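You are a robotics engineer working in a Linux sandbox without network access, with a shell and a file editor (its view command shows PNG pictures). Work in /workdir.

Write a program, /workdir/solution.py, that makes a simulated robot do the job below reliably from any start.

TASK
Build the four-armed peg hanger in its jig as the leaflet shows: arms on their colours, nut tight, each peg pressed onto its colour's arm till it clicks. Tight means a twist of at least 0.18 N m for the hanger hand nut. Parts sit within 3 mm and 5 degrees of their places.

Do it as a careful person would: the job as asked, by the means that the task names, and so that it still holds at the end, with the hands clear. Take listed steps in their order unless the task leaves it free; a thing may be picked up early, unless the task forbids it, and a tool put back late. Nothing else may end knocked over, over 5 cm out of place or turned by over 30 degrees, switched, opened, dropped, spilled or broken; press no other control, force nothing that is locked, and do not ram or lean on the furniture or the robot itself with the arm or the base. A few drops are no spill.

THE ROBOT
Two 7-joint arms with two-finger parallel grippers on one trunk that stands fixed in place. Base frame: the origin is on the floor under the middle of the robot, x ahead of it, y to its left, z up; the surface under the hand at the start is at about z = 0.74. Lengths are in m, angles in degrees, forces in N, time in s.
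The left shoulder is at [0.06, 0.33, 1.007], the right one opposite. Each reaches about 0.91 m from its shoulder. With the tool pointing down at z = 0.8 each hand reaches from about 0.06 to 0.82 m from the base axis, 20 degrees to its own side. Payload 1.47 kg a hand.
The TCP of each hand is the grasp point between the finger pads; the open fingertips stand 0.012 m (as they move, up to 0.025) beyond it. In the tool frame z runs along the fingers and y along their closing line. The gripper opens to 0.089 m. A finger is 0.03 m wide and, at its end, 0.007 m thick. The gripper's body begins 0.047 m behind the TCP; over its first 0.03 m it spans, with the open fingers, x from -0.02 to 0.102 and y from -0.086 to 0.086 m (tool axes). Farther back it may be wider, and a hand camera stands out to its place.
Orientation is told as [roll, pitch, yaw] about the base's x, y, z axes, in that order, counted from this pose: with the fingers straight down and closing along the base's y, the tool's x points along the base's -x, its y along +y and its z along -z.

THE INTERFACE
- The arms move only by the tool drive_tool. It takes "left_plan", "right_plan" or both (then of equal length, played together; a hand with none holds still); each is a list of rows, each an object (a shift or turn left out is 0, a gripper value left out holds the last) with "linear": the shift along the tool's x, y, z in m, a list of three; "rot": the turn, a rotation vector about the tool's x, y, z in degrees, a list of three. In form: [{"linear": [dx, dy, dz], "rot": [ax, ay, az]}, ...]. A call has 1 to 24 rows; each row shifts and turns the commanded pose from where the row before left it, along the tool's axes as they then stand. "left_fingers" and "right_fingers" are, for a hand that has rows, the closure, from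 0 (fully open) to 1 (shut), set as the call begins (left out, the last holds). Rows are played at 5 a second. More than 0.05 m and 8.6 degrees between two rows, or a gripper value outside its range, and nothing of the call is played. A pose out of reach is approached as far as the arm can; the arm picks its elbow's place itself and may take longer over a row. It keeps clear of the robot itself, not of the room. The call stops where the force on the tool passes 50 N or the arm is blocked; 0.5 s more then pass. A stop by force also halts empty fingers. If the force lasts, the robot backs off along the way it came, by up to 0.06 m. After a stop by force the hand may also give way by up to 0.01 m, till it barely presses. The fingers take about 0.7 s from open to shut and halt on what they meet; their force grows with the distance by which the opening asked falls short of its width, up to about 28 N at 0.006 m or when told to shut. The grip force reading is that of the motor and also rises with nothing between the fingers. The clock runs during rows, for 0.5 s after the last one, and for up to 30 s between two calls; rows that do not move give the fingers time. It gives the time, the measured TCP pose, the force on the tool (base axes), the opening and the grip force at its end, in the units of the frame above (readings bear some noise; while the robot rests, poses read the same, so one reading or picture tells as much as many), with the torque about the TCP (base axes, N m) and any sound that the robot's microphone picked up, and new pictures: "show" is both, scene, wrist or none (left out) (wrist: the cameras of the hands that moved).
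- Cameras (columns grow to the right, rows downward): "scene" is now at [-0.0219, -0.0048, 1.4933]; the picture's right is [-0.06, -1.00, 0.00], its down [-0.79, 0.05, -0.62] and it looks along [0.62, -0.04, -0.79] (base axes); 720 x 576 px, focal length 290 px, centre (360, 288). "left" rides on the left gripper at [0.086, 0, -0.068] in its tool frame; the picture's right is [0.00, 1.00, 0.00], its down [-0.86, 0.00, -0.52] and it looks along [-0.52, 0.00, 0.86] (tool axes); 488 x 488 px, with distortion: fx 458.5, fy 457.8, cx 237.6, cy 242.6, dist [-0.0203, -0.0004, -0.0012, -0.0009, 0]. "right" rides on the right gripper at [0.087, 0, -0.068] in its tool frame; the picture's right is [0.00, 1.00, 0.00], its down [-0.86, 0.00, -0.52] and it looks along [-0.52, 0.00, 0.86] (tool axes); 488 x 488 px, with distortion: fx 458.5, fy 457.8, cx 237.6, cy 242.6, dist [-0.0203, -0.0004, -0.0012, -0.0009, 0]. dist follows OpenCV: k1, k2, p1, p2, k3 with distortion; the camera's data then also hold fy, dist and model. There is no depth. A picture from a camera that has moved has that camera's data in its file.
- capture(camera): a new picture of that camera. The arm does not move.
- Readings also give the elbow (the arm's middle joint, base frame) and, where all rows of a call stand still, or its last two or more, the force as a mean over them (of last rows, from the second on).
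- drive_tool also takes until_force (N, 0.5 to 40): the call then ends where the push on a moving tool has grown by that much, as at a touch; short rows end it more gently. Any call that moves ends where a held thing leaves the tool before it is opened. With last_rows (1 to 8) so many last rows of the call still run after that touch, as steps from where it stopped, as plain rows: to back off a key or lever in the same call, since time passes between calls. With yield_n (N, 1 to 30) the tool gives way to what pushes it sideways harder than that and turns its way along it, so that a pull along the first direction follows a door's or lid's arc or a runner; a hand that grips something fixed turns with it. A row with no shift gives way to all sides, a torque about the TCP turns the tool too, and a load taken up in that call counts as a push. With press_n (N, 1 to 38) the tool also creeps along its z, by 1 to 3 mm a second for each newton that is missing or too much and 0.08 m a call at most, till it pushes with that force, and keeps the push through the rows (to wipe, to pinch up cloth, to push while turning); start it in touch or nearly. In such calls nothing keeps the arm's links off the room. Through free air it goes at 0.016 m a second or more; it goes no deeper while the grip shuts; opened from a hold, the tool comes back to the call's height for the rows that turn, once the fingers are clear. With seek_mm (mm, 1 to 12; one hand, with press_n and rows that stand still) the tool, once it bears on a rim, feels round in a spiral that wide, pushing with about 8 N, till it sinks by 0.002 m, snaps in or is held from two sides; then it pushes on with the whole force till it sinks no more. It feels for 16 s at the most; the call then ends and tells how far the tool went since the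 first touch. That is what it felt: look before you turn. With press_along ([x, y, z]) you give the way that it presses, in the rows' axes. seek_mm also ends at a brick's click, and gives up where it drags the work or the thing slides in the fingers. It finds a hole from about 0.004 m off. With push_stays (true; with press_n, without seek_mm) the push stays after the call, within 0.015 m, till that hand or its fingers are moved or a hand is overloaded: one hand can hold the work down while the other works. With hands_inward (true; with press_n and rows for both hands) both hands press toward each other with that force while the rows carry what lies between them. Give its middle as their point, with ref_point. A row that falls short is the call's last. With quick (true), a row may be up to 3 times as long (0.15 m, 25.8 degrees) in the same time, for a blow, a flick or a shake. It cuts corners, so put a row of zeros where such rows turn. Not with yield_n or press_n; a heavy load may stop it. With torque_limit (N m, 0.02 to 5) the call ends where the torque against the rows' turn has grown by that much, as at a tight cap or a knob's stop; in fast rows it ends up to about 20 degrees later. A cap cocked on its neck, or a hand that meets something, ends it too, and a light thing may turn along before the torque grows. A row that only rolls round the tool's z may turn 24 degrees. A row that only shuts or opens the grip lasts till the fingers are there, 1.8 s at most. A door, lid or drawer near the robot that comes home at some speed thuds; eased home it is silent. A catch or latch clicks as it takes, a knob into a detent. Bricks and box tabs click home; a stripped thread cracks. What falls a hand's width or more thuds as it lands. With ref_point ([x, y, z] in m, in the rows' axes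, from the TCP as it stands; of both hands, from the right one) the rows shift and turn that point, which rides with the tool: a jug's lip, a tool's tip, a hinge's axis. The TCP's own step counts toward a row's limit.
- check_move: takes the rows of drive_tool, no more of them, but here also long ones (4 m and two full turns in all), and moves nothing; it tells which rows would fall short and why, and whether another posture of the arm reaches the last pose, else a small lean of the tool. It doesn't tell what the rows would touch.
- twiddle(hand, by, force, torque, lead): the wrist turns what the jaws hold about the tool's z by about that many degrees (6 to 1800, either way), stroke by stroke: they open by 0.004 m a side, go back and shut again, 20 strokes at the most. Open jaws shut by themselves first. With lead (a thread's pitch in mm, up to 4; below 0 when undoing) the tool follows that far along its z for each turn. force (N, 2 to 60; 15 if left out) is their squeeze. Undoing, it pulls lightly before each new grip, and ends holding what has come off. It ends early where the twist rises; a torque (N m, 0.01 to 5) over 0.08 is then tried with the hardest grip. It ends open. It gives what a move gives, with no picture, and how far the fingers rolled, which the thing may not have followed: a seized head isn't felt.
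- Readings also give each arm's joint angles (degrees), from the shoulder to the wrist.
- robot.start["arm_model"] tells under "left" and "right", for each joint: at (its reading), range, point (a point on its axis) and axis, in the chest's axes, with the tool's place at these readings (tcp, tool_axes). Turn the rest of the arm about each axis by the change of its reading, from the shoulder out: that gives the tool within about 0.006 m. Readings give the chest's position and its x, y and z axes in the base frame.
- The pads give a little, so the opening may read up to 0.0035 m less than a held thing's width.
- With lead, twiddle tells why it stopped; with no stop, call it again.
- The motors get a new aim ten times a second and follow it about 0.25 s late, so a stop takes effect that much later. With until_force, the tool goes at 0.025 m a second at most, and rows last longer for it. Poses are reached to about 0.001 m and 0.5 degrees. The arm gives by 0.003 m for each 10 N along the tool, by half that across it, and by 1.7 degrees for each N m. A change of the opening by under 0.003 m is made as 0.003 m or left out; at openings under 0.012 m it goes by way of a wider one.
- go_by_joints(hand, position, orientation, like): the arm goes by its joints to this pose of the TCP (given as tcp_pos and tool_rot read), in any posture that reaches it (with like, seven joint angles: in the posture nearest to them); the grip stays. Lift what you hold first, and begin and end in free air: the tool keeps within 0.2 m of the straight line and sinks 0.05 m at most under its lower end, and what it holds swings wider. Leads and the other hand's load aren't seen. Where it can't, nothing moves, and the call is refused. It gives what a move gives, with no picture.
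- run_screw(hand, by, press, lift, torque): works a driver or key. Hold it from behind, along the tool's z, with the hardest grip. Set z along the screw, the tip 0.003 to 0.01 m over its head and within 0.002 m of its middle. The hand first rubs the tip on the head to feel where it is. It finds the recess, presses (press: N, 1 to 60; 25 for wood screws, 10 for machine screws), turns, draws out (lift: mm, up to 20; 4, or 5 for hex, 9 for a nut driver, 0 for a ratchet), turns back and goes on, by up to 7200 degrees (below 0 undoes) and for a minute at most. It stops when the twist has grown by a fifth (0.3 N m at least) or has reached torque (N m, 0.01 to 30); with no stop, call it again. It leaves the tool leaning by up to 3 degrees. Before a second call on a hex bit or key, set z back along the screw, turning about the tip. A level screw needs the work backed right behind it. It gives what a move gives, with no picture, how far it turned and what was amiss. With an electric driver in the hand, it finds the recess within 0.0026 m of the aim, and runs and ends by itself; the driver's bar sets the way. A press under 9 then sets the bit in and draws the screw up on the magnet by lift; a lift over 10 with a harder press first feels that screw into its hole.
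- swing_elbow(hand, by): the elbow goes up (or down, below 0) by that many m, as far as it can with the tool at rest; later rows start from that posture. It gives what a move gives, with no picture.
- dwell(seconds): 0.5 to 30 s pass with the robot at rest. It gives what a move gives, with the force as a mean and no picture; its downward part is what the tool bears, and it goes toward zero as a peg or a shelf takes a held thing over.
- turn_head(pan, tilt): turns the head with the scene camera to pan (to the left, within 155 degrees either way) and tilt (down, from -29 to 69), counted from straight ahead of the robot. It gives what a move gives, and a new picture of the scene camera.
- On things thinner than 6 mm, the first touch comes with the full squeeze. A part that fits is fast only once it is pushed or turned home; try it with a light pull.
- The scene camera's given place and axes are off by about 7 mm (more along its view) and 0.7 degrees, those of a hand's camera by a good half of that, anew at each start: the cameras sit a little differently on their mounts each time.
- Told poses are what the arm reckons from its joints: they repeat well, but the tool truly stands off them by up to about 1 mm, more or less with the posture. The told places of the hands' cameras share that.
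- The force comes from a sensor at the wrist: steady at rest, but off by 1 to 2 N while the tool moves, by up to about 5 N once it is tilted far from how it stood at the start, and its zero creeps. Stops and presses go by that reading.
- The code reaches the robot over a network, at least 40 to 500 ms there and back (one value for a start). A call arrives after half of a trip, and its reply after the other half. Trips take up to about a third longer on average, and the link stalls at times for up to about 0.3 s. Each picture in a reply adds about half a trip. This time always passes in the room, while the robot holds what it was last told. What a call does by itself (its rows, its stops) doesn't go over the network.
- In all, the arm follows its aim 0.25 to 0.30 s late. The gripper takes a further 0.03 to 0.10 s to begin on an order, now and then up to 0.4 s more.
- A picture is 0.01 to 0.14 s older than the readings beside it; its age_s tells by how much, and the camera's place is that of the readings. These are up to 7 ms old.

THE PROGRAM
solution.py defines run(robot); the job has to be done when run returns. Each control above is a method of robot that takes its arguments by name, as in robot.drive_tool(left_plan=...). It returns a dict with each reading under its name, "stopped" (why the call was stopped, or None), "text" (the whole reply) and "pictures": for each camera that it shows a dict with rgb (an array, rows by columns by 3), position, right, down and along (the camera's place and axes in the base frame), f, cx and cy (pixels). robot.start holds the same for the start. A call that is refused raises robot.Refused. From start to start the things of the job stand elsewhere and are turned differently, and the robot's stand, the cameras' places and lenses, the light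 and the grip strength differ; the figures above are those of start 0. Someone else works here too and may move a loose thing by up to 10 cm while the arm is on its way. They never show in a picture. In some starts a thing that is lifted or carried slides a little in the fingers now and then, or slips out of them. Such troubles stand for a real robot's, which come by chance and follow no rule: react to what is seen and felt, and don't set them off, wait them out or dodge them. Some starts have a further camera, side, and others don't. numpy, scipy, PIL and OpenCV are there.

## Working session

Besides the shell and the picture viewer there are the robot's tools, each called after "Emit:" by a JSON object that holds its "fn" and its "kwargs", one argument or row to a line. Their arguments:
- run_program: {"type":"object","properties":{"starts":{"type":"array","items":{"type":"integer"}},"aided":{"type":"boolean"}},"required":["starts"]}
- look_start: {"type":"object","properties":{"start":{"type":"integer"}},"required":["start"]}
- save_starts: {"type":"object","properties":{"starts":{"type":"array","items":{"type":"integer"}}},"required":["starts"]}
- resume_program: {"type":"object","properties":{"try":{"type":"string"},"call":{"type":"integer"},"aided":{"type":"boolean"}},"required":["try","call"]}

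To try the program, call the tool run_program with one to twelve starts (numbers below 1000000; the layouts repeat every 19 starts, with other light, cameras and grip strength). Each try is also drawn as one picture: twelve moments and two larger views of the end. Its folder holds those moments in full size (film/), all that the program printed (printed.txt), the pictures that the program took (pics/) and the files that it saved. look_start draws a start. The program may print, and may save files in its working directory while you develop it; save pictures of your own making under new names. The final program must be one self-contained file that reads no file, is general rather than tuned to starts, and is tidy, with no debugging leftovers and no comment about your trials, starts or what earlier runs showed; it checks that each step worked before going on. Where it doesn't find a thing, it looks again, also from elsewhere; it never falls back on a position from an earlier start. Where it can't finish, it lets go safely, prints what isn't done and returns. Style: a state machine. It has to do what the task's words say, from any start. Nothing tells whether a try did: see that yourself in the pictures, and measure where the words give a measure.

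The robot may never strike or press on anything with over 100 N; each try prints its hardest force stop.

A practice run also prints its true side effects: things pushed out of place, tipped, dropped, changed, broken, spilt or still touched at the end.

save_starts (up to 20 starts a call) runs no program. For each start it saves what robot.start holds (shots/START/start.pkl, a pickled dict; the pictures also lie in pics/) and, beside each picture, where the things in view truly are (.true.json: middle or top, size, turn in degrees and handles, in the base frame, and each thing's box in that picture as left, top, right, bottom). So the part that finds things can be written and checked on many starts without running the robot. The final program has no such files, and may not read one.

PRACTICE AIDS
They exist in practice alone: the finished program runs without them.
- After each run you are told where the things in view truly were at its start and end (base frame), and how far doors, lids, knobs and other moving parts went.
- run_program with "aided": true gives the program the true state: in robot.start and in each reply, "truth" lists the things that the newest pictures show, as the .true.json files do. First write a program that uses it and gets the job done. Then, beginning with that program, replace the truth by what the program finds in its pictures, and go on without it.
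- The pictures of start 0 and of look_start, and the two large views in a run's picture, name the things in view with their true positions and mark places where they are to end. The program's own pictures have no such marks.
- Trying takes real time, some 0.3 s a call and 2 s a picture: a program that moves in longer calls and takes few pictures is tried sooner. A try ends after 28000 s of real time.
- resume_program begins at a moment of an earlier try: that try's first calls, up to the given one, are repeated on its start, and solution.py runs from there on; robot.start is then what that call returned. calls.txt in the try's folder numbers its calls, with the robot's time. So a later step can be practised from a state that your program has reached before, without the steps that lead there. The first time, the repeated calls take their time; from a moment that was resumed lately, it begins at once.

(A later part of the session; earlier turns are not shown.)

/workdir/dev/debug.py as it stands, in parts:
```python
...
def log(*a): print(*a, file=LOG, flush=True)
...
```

View /workdir/pics/m.png

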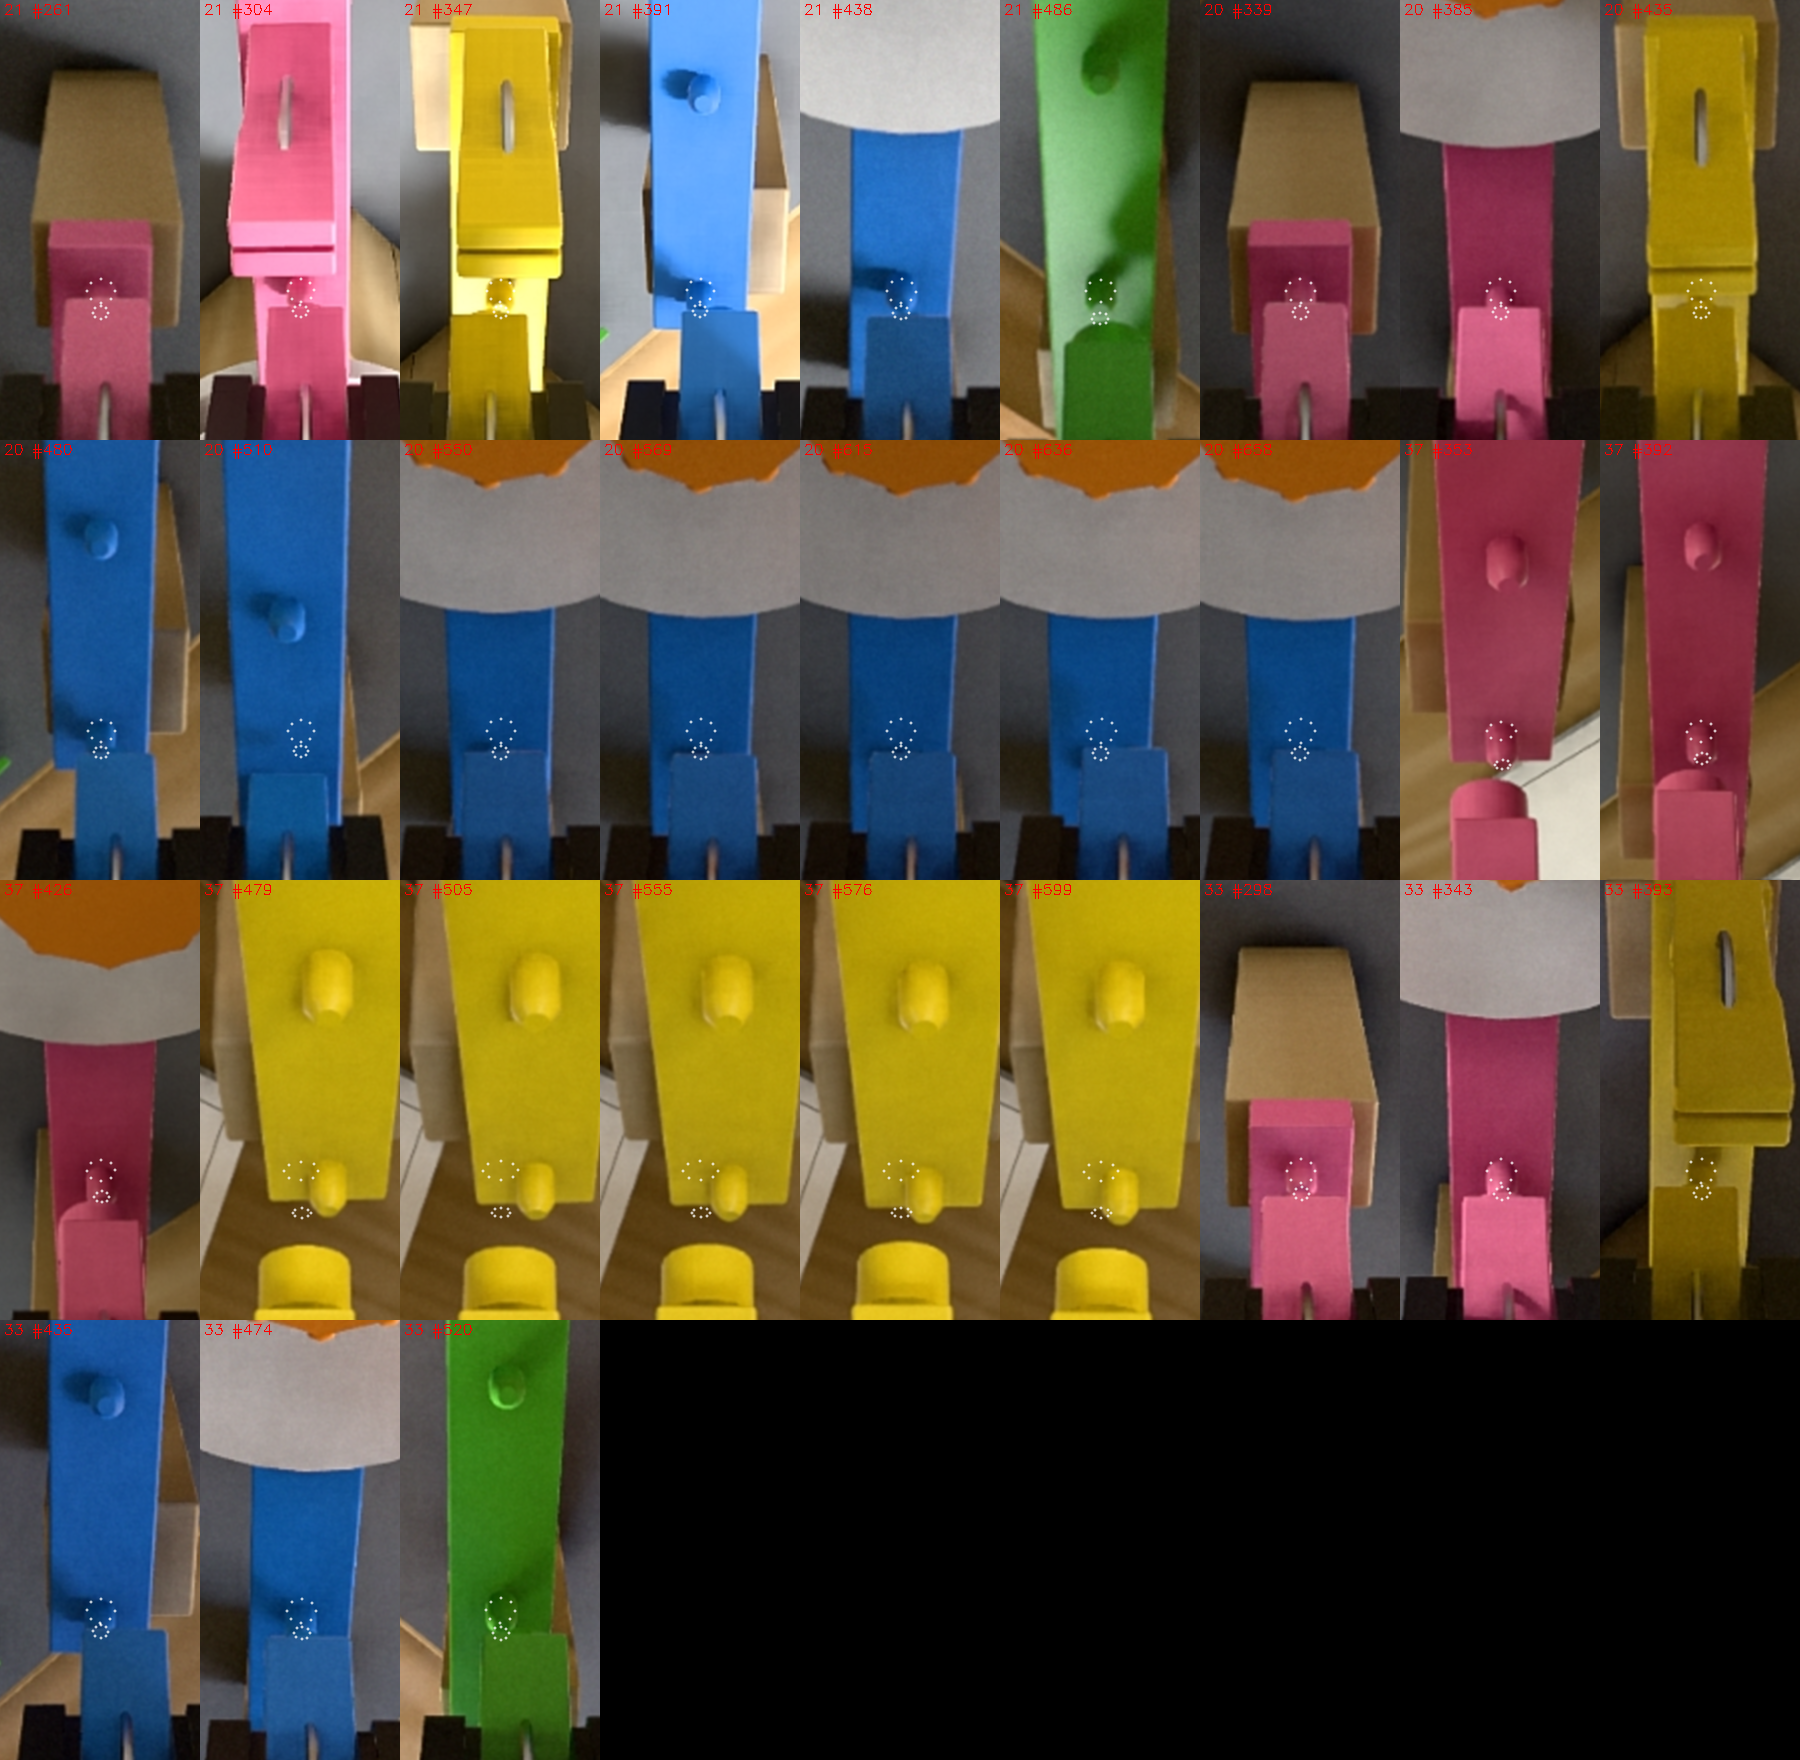

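```bash
cd /workdir && cat > dev/show.sh <<'E'
#!/bin/bash
# show.sh run from to [width]
awk -v a=$2 -v b=$3 '{ if (match($0,/#[0-9]+/)) n=substr($0,RSTART+1,RLENGTH-1)+0; if (n>=a && n<=b) print }' /workdir/runs/$1/log.txt | grep -v "^   pic" | sed -e 's/  */ /g' -e 's/, /,/g' -e 's/stopped in row \([0-9]*\) ([a-z]* hand):/row\1/' | cut -c1-${4:-200}
E
chmod +x dev/show.sh; dev/show.sh 009_start20 481 486; dev/show.sh 009_start20 502 507; grep -n "TROUBLE" runs/009_start20/log.txt | head -3; grep -h "twiddle" runs/009_start*/log.txt | cut -c1-260; grep -h "leant\|ELBOW" runs/009_start*/log.txt | grep -o "ELBOW.*\|the [a-z ]* leant.*" | sort | uniq -c | sort -rn | head -8; grep -c swing_elbow runs/009_start*/log.txt
```

```text
 #481 t884.1 l 2 [0.4041,0.0307,0.9143] F [-0.8,0.4,-0.7] T [-0.05,-0.13,-0.03] w 0.0122 28.2 
 #482 t885.2 l 2 [0.4041,0.0306,0.9143] F [-0.8,0.3,-0.5] T [-0.04,-0.14,-0.03] w 0.0122 28.4 
 #483 t886.7 l 7 l_force=4 [0.4038,0.0306,0.9105] F [-0.9,0.7,0.1] T [-0.06,-0.12,-0.01] w 0.0122 27.5 row4 TOUCH
STATE press_home #483 blue peg
 short 5.09
 #484 t891.5 l 24 l_force=30 [0.4066,0.028,0.9054] F [-1.4,1.1,0.4] T [-0.05,-0.1,-0.02] w 0.0122 28.1 row20 TOUCH
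 #485 t897.2 l 24 l_force=40 [0.4106,0.0236,0.8996] F [-0.9,0.6,0.4] T [-0.01,-0.11,-0.01] w 0.0122 28.6 heard: snap | row24 TOUCH
 let go,height -5.81 heard: snap
 #486 t898.5 l 2 fingers=0.76 [0.4108,0.0236,0.8996] F [-0.7,0.4,-0.3] T [-0.05,-0.11,-0.02] w 0.0208 0.0 
 #502 t919.1 l 2 [0.4319,0.0019,0.9167] F [-0.6,0.0,-0.2] T [0.02,-0.09,-0.02] w 0.0122 27.7 
 #503 t920.8 l 7 l_force=4 [0.432,0.0017,0.9131] F [-0.7,0.4,0.7] T [-0.03,-0.12,-0.02] w 0.0122 27.7 row5 TOUCH
STATE press_home #503 blue peg
 short 5.54
 #504 t925.7 l 24 l_force=30 [0.4345,-0.0008,0.9081] F [-1.6,1.3,1.5] T [-0.01,-0.07,-0.01] w 0.0122 27.9 row21 TOUCH
 #505 t931.2 l 24 l_force=40 [0.4385,-0.0056,0.9027] F [-7.2,5.2,36.6] T [0.12,0.21,-0.01] w 0.0122 28.0 
 #506 t932.1 l 1 [0.4376,-0.0031,0.9031] F [6.4,-5.3,-5.4] T [-0.33,-0.5,-0.01] w 0.0122 27.7 
 #507 t934.9 l 10 l_force=4 [0.4371,-0.003,0.9121] F [5.0,-5.3,-6.0] T [-0.4,-0.47,-0.02] w 0.0122 27.5 
TROUBLE Trouble it does not click
STATE recover #507 blue peg
335:TROUBLE Dropped it left the fingers
428:TROUBLE Dropped it left the fingers
804:TROUBLE Trouble it does not click
    #324 t594.0 r twiddle by=1800 force=15 torque=0.27 lead=1.5 [0.5109, -0.0811, 0.8937] F [-0.6, -0.5, -0.2] T [0.07, -0.06, 0.0] w 0.048 0.0 fingers rolled: 920.0 | strokes: 6
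    #325 t641.9 r twiddle by=1800 force=15 torque=0.27 lead=1.5 [0.5111, -0.0812, 0.8927] F [-0.8, -0.6, -0.3] T [0.07, -0.09, -0.02] w 0.048 0.0 fingers rolled: 496.0 | strokes: 5 | stopped: the twist at the wrist rose to the torque asked for
    #245 t488.6 r twiddle by=1800 force=15 torque=0.27 lead=1.5 [0.461, -0.0281, 0.8931] F [0.1, 0.2, 0.3] T [-0.02, 0.01, 0.0] w 0.0469 0.0 fingers rolled: 1010.0 | strokes: 7
    #246 t535.0 r twiddle by=1800 force=15 torque=0.27 lead=1.5 [0.461, -0.0291, 0.8926] F [0.0, 0.4, 0.4] T [-0.05, 0.0, -0.01] w 0.0459 0.1 fingers rolled: 419.0 | strokes: 5 | stopped: the twist at the wrist rose to the torque asked for
    #284 t542.4 r twiddle by=1800 force=15 torque=0.27 lead=1.5 [0.5611, -0.0794, 0.8918] F [0.2, -0.3, -0.2] T [0.04, 0.03, 0.0] w 0.0464 0.1 fingers rolled: 1010.0 | strokes: 7
    #285 t589.0 r twiddle by=1800 force=15 torque=0.27 lead=1.5 [0.5611, -0.0786, 0.8911] F [0.1, -0.2, -0.2] T [0.02, 0.02, 0.0] w 0.0461 0.1 fingers rolled: 417.0 | strokes: 5 | stopped: the twist at the wrist rose to the torque asked for
    #338 t672.6 r twiddle by=1800 force=15 torque=0.27 lead=1.5 [0.6604, -0.0303, 0.8916] F [-0.5, 0.5, 0.4] T [-0.07, -0.09, 0.0] w 0.0447 0.0 fingers rolled: 1080.0 | strokes: 7
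    #339 t708.7 r twiddle by=1800 force=15 torque=0.27 lead=1.5 [0.6608, -0.031, 0.8914] F [-0.6, 0.5, 0.2] T [-0.07, -0.1, 0.01] w 0.0447 0.0 fingers rolled: 306.0 | strokes: 4 | stopped: the twist at the wrist rose to the torque asked for
      1 ELBOW [0.2251, -0.462, 1.216]
      1 ELBOW [0.146, -0.534, 1.206]
      1 ELBOW [0.1399, -0.4851, 1.249]
      1 ELBOW [0.129, -0.5558, 1.188]
      1 ELBOW [0.123, 0.51, 1.235]
      1 ELBOW [0.1151, 0.507, 1.24]
      1 ELBOW [0.091, -0.5349, 1.2198]
      1 ELBOW [0.0129, 0.5642, 1.1851]
runs/009_start20/log.txt:11
runs/009_start21/log.txt:6
runs/009_start22/log.txt:11
runs/009_start26/log.txt:12
runs/009_start28/log.txt:9
runs/009_start29/log.txt:6
runs/009_start33/log.txt:16
runs/009_start37/log.txt:2
```

```bash
cd /workdir && ls && wc -l src/*.py dev/*.py && cat src/a_geom.py
```

```text
dev
pics
runs
shots
solution.py
src
start0
tools_overview.py
   196 src/a_geom.py
   424 src/b_vision.py
   223 src/c_robot.py
   126 src/d_scene.py
   128 src/e_world.py
   149 src/f_plan.py
   459 src/g_job.py
    39 dev/base.py
    15 dev/c1.py
    16 dev/c2.py
    21 dev/col1.py
    14 dev/col2.py
   100 dev/debug.py
    22 dev/e1.py
    26 dev/e2.py
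    28 dev/e3.py
     4 dev/ed.py
    10 dev/el.py
    18 dev/fk.py
    41 dev/load.py
    72 dev/meas.py
    35 dev/meas2.py
    10 dev/meas3.py
    10 dev/meas4.py
    15 dev/mont.py
    19 dev/pegs.py
    83 dev/survey_job.py
    11 dev/t1.py
    21 dev/t2.py
    24 dev/t3.py
     9 dev/t4.py
    18 dev/t5.py
    32 dev/v1.py
    16 dev/v2.py
    13 dev/v3.py
  2447 total
"""Build the four-armed peg hanger in its jig.

Both hand cameras are calibrated on the hub's coloured seats. From then on all
poses are 4 x 4 matrices in the jig's frame: the origin is the middle of the
hub's top, z is up and x points between the yellow and the pink seat. Parts are
found by colour, measured by fitting their outlines, and moved with grasps that
are checked for reach and clearance. A state machine (class Job) takes the
leaflet's steps in order and checks each one before it goes on.
"""
import itertools
from collections import Counter, namedtuple

import cv2
import numpy as np
from scipy import ndimage
from scipy.spatial import ConvexHull
from scipy.spatial.transform import Rotation

MM = 0.001


# ---------------------------------------------------------------- rigid motions

def frame(position=(0, 0, 0), rotation=np.eye(3)):
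    pose = np.eye(4)
    pose[:3, :3], pose[:3, 3] = rotation, position
    return pose


def shift(x=0.0, y=0.0, z=0.0):
    return frame((x, y, z))


def turn(axis, degrees):
    return frame(rotation=Rotation.from_euler(axis, degrees, degrees=True).as_matrix())


def nudge(step):
    """The motion for a shift (m) and a rotation vector (rad), six numbers."""
    return frame(step[:3], Rotation.from_rotvec(step[3:6]).as_matrix())


def step_between(first, second):
    """The six numbers that nudge first, in its own axes, to second."""
    change = inverse(first) @ second
    return np.r_[change[:3, 3], Rotation.from_matrix(change[:3, :3]).as_rotvec()]


def gap(first, second):
    """Distance (m) and angle (degrees) between two poses."""
    step = step_between(first, second)
    return np.linalg.norm(step[:3]), np.degrees(np.linalg.norm(step[3:]))


def inverse(pose):
    return np.linalg.inv(pose)


def apply(pose, points):
    """Points carried by a pose, or by each of a stack of poses."""
    return points @ np.swapaxes(pose[..., :3, :3], -1, -2) + pose[..., None, :3, 3]


def raised(pose, height):
    pose = pose.copy()
    pose[..., 2, 3] += height
    return pose


def unit(vector):
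    return vector / (np.linalg.norm(vector, axis=-1, keepdims=True) + 1e-12)


def dot(first, second):
    return (first * second).sum(-1)


def heading(pose):
    return np.degrees(np.arctan2(pose[1, 0], pose[0, 0]))


def lean(pose):
    """Degrees between a pose's z and the vertical, upward."""
    return np.degrees(np.arccos(np.clip(pose[..., 2, 2], -1, 1)))


def swing(first, second):
    """Rotation vector of the shortest turn from one direction to another."""
    axis = np.cross(first, second)
    return unit(axis) * np.arctan2(np.linalg.norm(axis), dot(first, second))


def spread(shift_mm, turn_degrees):
    """Standard deviations of the six numbers of a step."""
    return np.r_[np.broadcast_to(shift_mm, 3) * MM, np.radians(np.broadcast_to(turn_degrees, 3))]


DOWN = turn('y', 180)       # the tool with its fingers straight down


# ---------------------------------------------------------------- shapes (mm)

def box(xs, ys, zs):
    return np.array(list(itertools.product(xs, ys, zs))) * MM


def lathe(profile, x=0.0, sides=20):
    """A convex round piece from (radius, height) pairs."""
    angles = np.arange(sides) * 2 * np.pi / sides
    return np.array([(x + r * np.cos(a), r * np.sin(a), z) for r, z in profile for a in angles]) * MM


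def slab(outline, half_width):
    """A convex outline in x and z, drawn out along y."""
    return np.array([(x, y, z) for x, z in outline for y in (-half_width, half_width)]) * MM


def surface_points(pieces, spacing):
    """Points all over convex pieces, about spacing apart."""
    points = []
    for piece in pieces:
        for a, b, c in piece[ConvexHull(piece).simplices]:
            count = int(2 * max(map(np.linalg.norm, (a - b, b - c, c - a))) / spacing) + 1
            i, j = np.triu_indices(count + 1)
            points.append(a + np.outer(i, b - c) / count + np.outer(j, c - a) / count)
    points = np.concatenate(points)
    _, kept = np.unique(np.round(points / spacing), axis=0, return_index=True)
    return np.concatenate([points[kept]] + [piece for piece in pieces if len(piece) <= 12])


class Shape:
    """A kind of part.

    pieces are convex, and so are the fewer blocks that enclose them; ribs may stand off them by roughness. entry
    is how far the part goes down over its pins or stud. postures are the ways to lie that a search tries, with
    the longest side along x; look_alikes are the turns that leave the outline nearly as it is. rims are the
    holes as (x, z, radius, side of z that they face), marks the holes and studs as (x, z, side).
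    """

    def __init__(self, name, pieces, blocks=(), height=0, entry=0, postures=(), look_alikes=(), rims=(), marks=(),
                 roughness=0.0):
        self.name, self.pieces, self.blocks, self.marks = name, pieces, blocks, marks
        self.roughness = roughness * MM
        self.rims = [(x * MM, z * MM, radius * MM, side) for x, z, radius, side in rims]
        self.middle, self.entry = np.array([0, 0, height / 2 * MM]), entry * MM
        self.postures = [turn('zxy', angles) for angles in postures]
        self.look_alikes = [np.eye(4)] + [frame(self.middle) @ turn(axis, 180) @ frame(-self.middle) for axis in look_alikes]
        self.cloud = surface_points(pieces, 4 * MM)
        self.skin = surface_points(pieces, 1.5 * MM)
        self.size = np.linalg.norm(self.cloud - self.middle, axis=1).max()


def mirrored(outline):
    return [slab(outline, 6), slab([(-x, z) for x, z in outline], 6)]


STUDS, HOLES = (-14.5, 25.5, 65.5), (-66.5, -51.5)      # along an arm, from its middle
BAR = box((-74.5, 74.5), (-9, 9), (0, 10))
ARM = Shape('arm', [BAR] + [lathe([(2.5, 10), (2.5, 15), (1.3, 17)], x, 10) for x in STUDS], [BAR], 10, 9.5,
            [(0, roll, 0) for roll in (0, 45, 90, 135)], 'xyz',
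            [(x, z, 3.25, side) for x in HOLES for z, side in ((10, 1), (0, -1))],
            [(x, z, side) for x in HOLES for z, side in ((10, 1), (0, -1))] + [(x, 12, 1) for x in STUDS])
PLATE = Shape('clamp plate', [lathe([(44, 0), (44, 4)], sides=48), lathe([(14, 4), (14, 14)])],
              [lathe([(44.5, 0), (44.5, 4)]), lathe([(14.5, 4), (14.5, 14)], sides=12)], 4, 20,
              [(0, 0, 0), (0, 18, 0), (0, -18, 0), (0, 0, 18), (0, 0, -18)], 'x', [(0, 14, 4.5, 1), (0, 0, 4.5, -1)])
NUT = Shape('nut', [lathe([(15.9, 0), (16.7, 1.5), (16.7, 14.5), (15.9, 16)], sides=24)],
            [lathe([(17.5, 0), (17.5, 16)], sides=12)], 16, 6,
            [(0, 0, 0), (0, 45, 0), (0, -45, 0), (0, 0, 45), (0, 0, -45), (0, 90, 0), (0, 0, 90)], '',
            [(0, 16, 4, 1), (0, 0, 4, -1)], roughness=0.5)
PEG = Shape('peg', [lathe([(6, 0), (6, 8), (2.2, 12)], sides=16), lathe([(2.2, 12), (2.2, 31)], sides=8)]
            + mirrored([(13.3, 12), (10.5, 12), (0.3, 32), (6.2, 31)])
            + mirrored([(0.3, 32), (6.2, 31), (7, 42), (2.8, 42)])
            + mirrored([(2.8, 42), (7, 42), (3.3, 56), (0.2, 56), (0.2, 53)]),
            [slab([(side * x, z) for x, z in ((6, 0), (13.3, 12), (7, 42), (3.3, 56)) for side in (1, -1)], 6)], 56, 7,
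            [(yaw, 0, pitch) for pitch in (90, -90) for yaw in (0, 45, 90, 135)])

SEATS = {'yellow': 45, 'blue': 135, 'green': -135, 'pink': -45}     # directions from the hub's middle
PEG_ORDER = ('pink', 'yellow', 'blue', 'green')
ARM_RADIUS = 88.5 * MM              # from the hub's middle to a seated arm's middle
ARM_TOP, PLATE_TOP = 10 * MM, 24 * MM
BOARD_Z, TABLE_Z = -86 * MM, -100 * MM
BOARD = box((-150, 140), (-378, 378), (-100, -86))
POSTS = Shape('posts', [apply(turn('z', angle), box((138, 162), (-14, 14), (-86, 0))) for angle in SEATS.values()])
HUB = Shape('hub', [lathe([(45.8, -7), (45.8, 0)], sides=48)], [lathe([(46.3, -7), (46.3, 0)])])
CENTRE = [*HUB.pieces, lathe([(4, 0), (4, 30)], sides=8), box((-29, 29), (-40, 40), (-86, -6))]
JIG = CENTRE + POSTS.pieces
HUB_PINS = [apply(turn('z', angle), lathe([(2.8, 0), (2.8, 9.5)], x, 8)) for angle in SEATS.values() for x in (22, 37)]
RACK = [shift(x * MM, side * y * MM, BOARD_Z) for x in (-62, -120) for y in (185, 243, 301) for side in (1, -1)]
RACK_PINS = [apply(pose, lathe([(2.5, 0), (2.5, 8)], sides=8)) for pose in RACK]
SEARCH_FROM, SEARCH_TO = (-0.3, -0.56), (0.36, 0.56)
LEAFLET_WIDTH, LEAFLET_HEIGHT, LEAFLET_SLOPE = 0.43, 0.275, 1.8
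HUB_ABOVE_FLOOR = 0.74 - TABLE_Z    # roughly; the cameras measure it


def arm_seat(colour):
    return turn('z', SEATS[colour]) @ shift(ARM_RADIUS)
```

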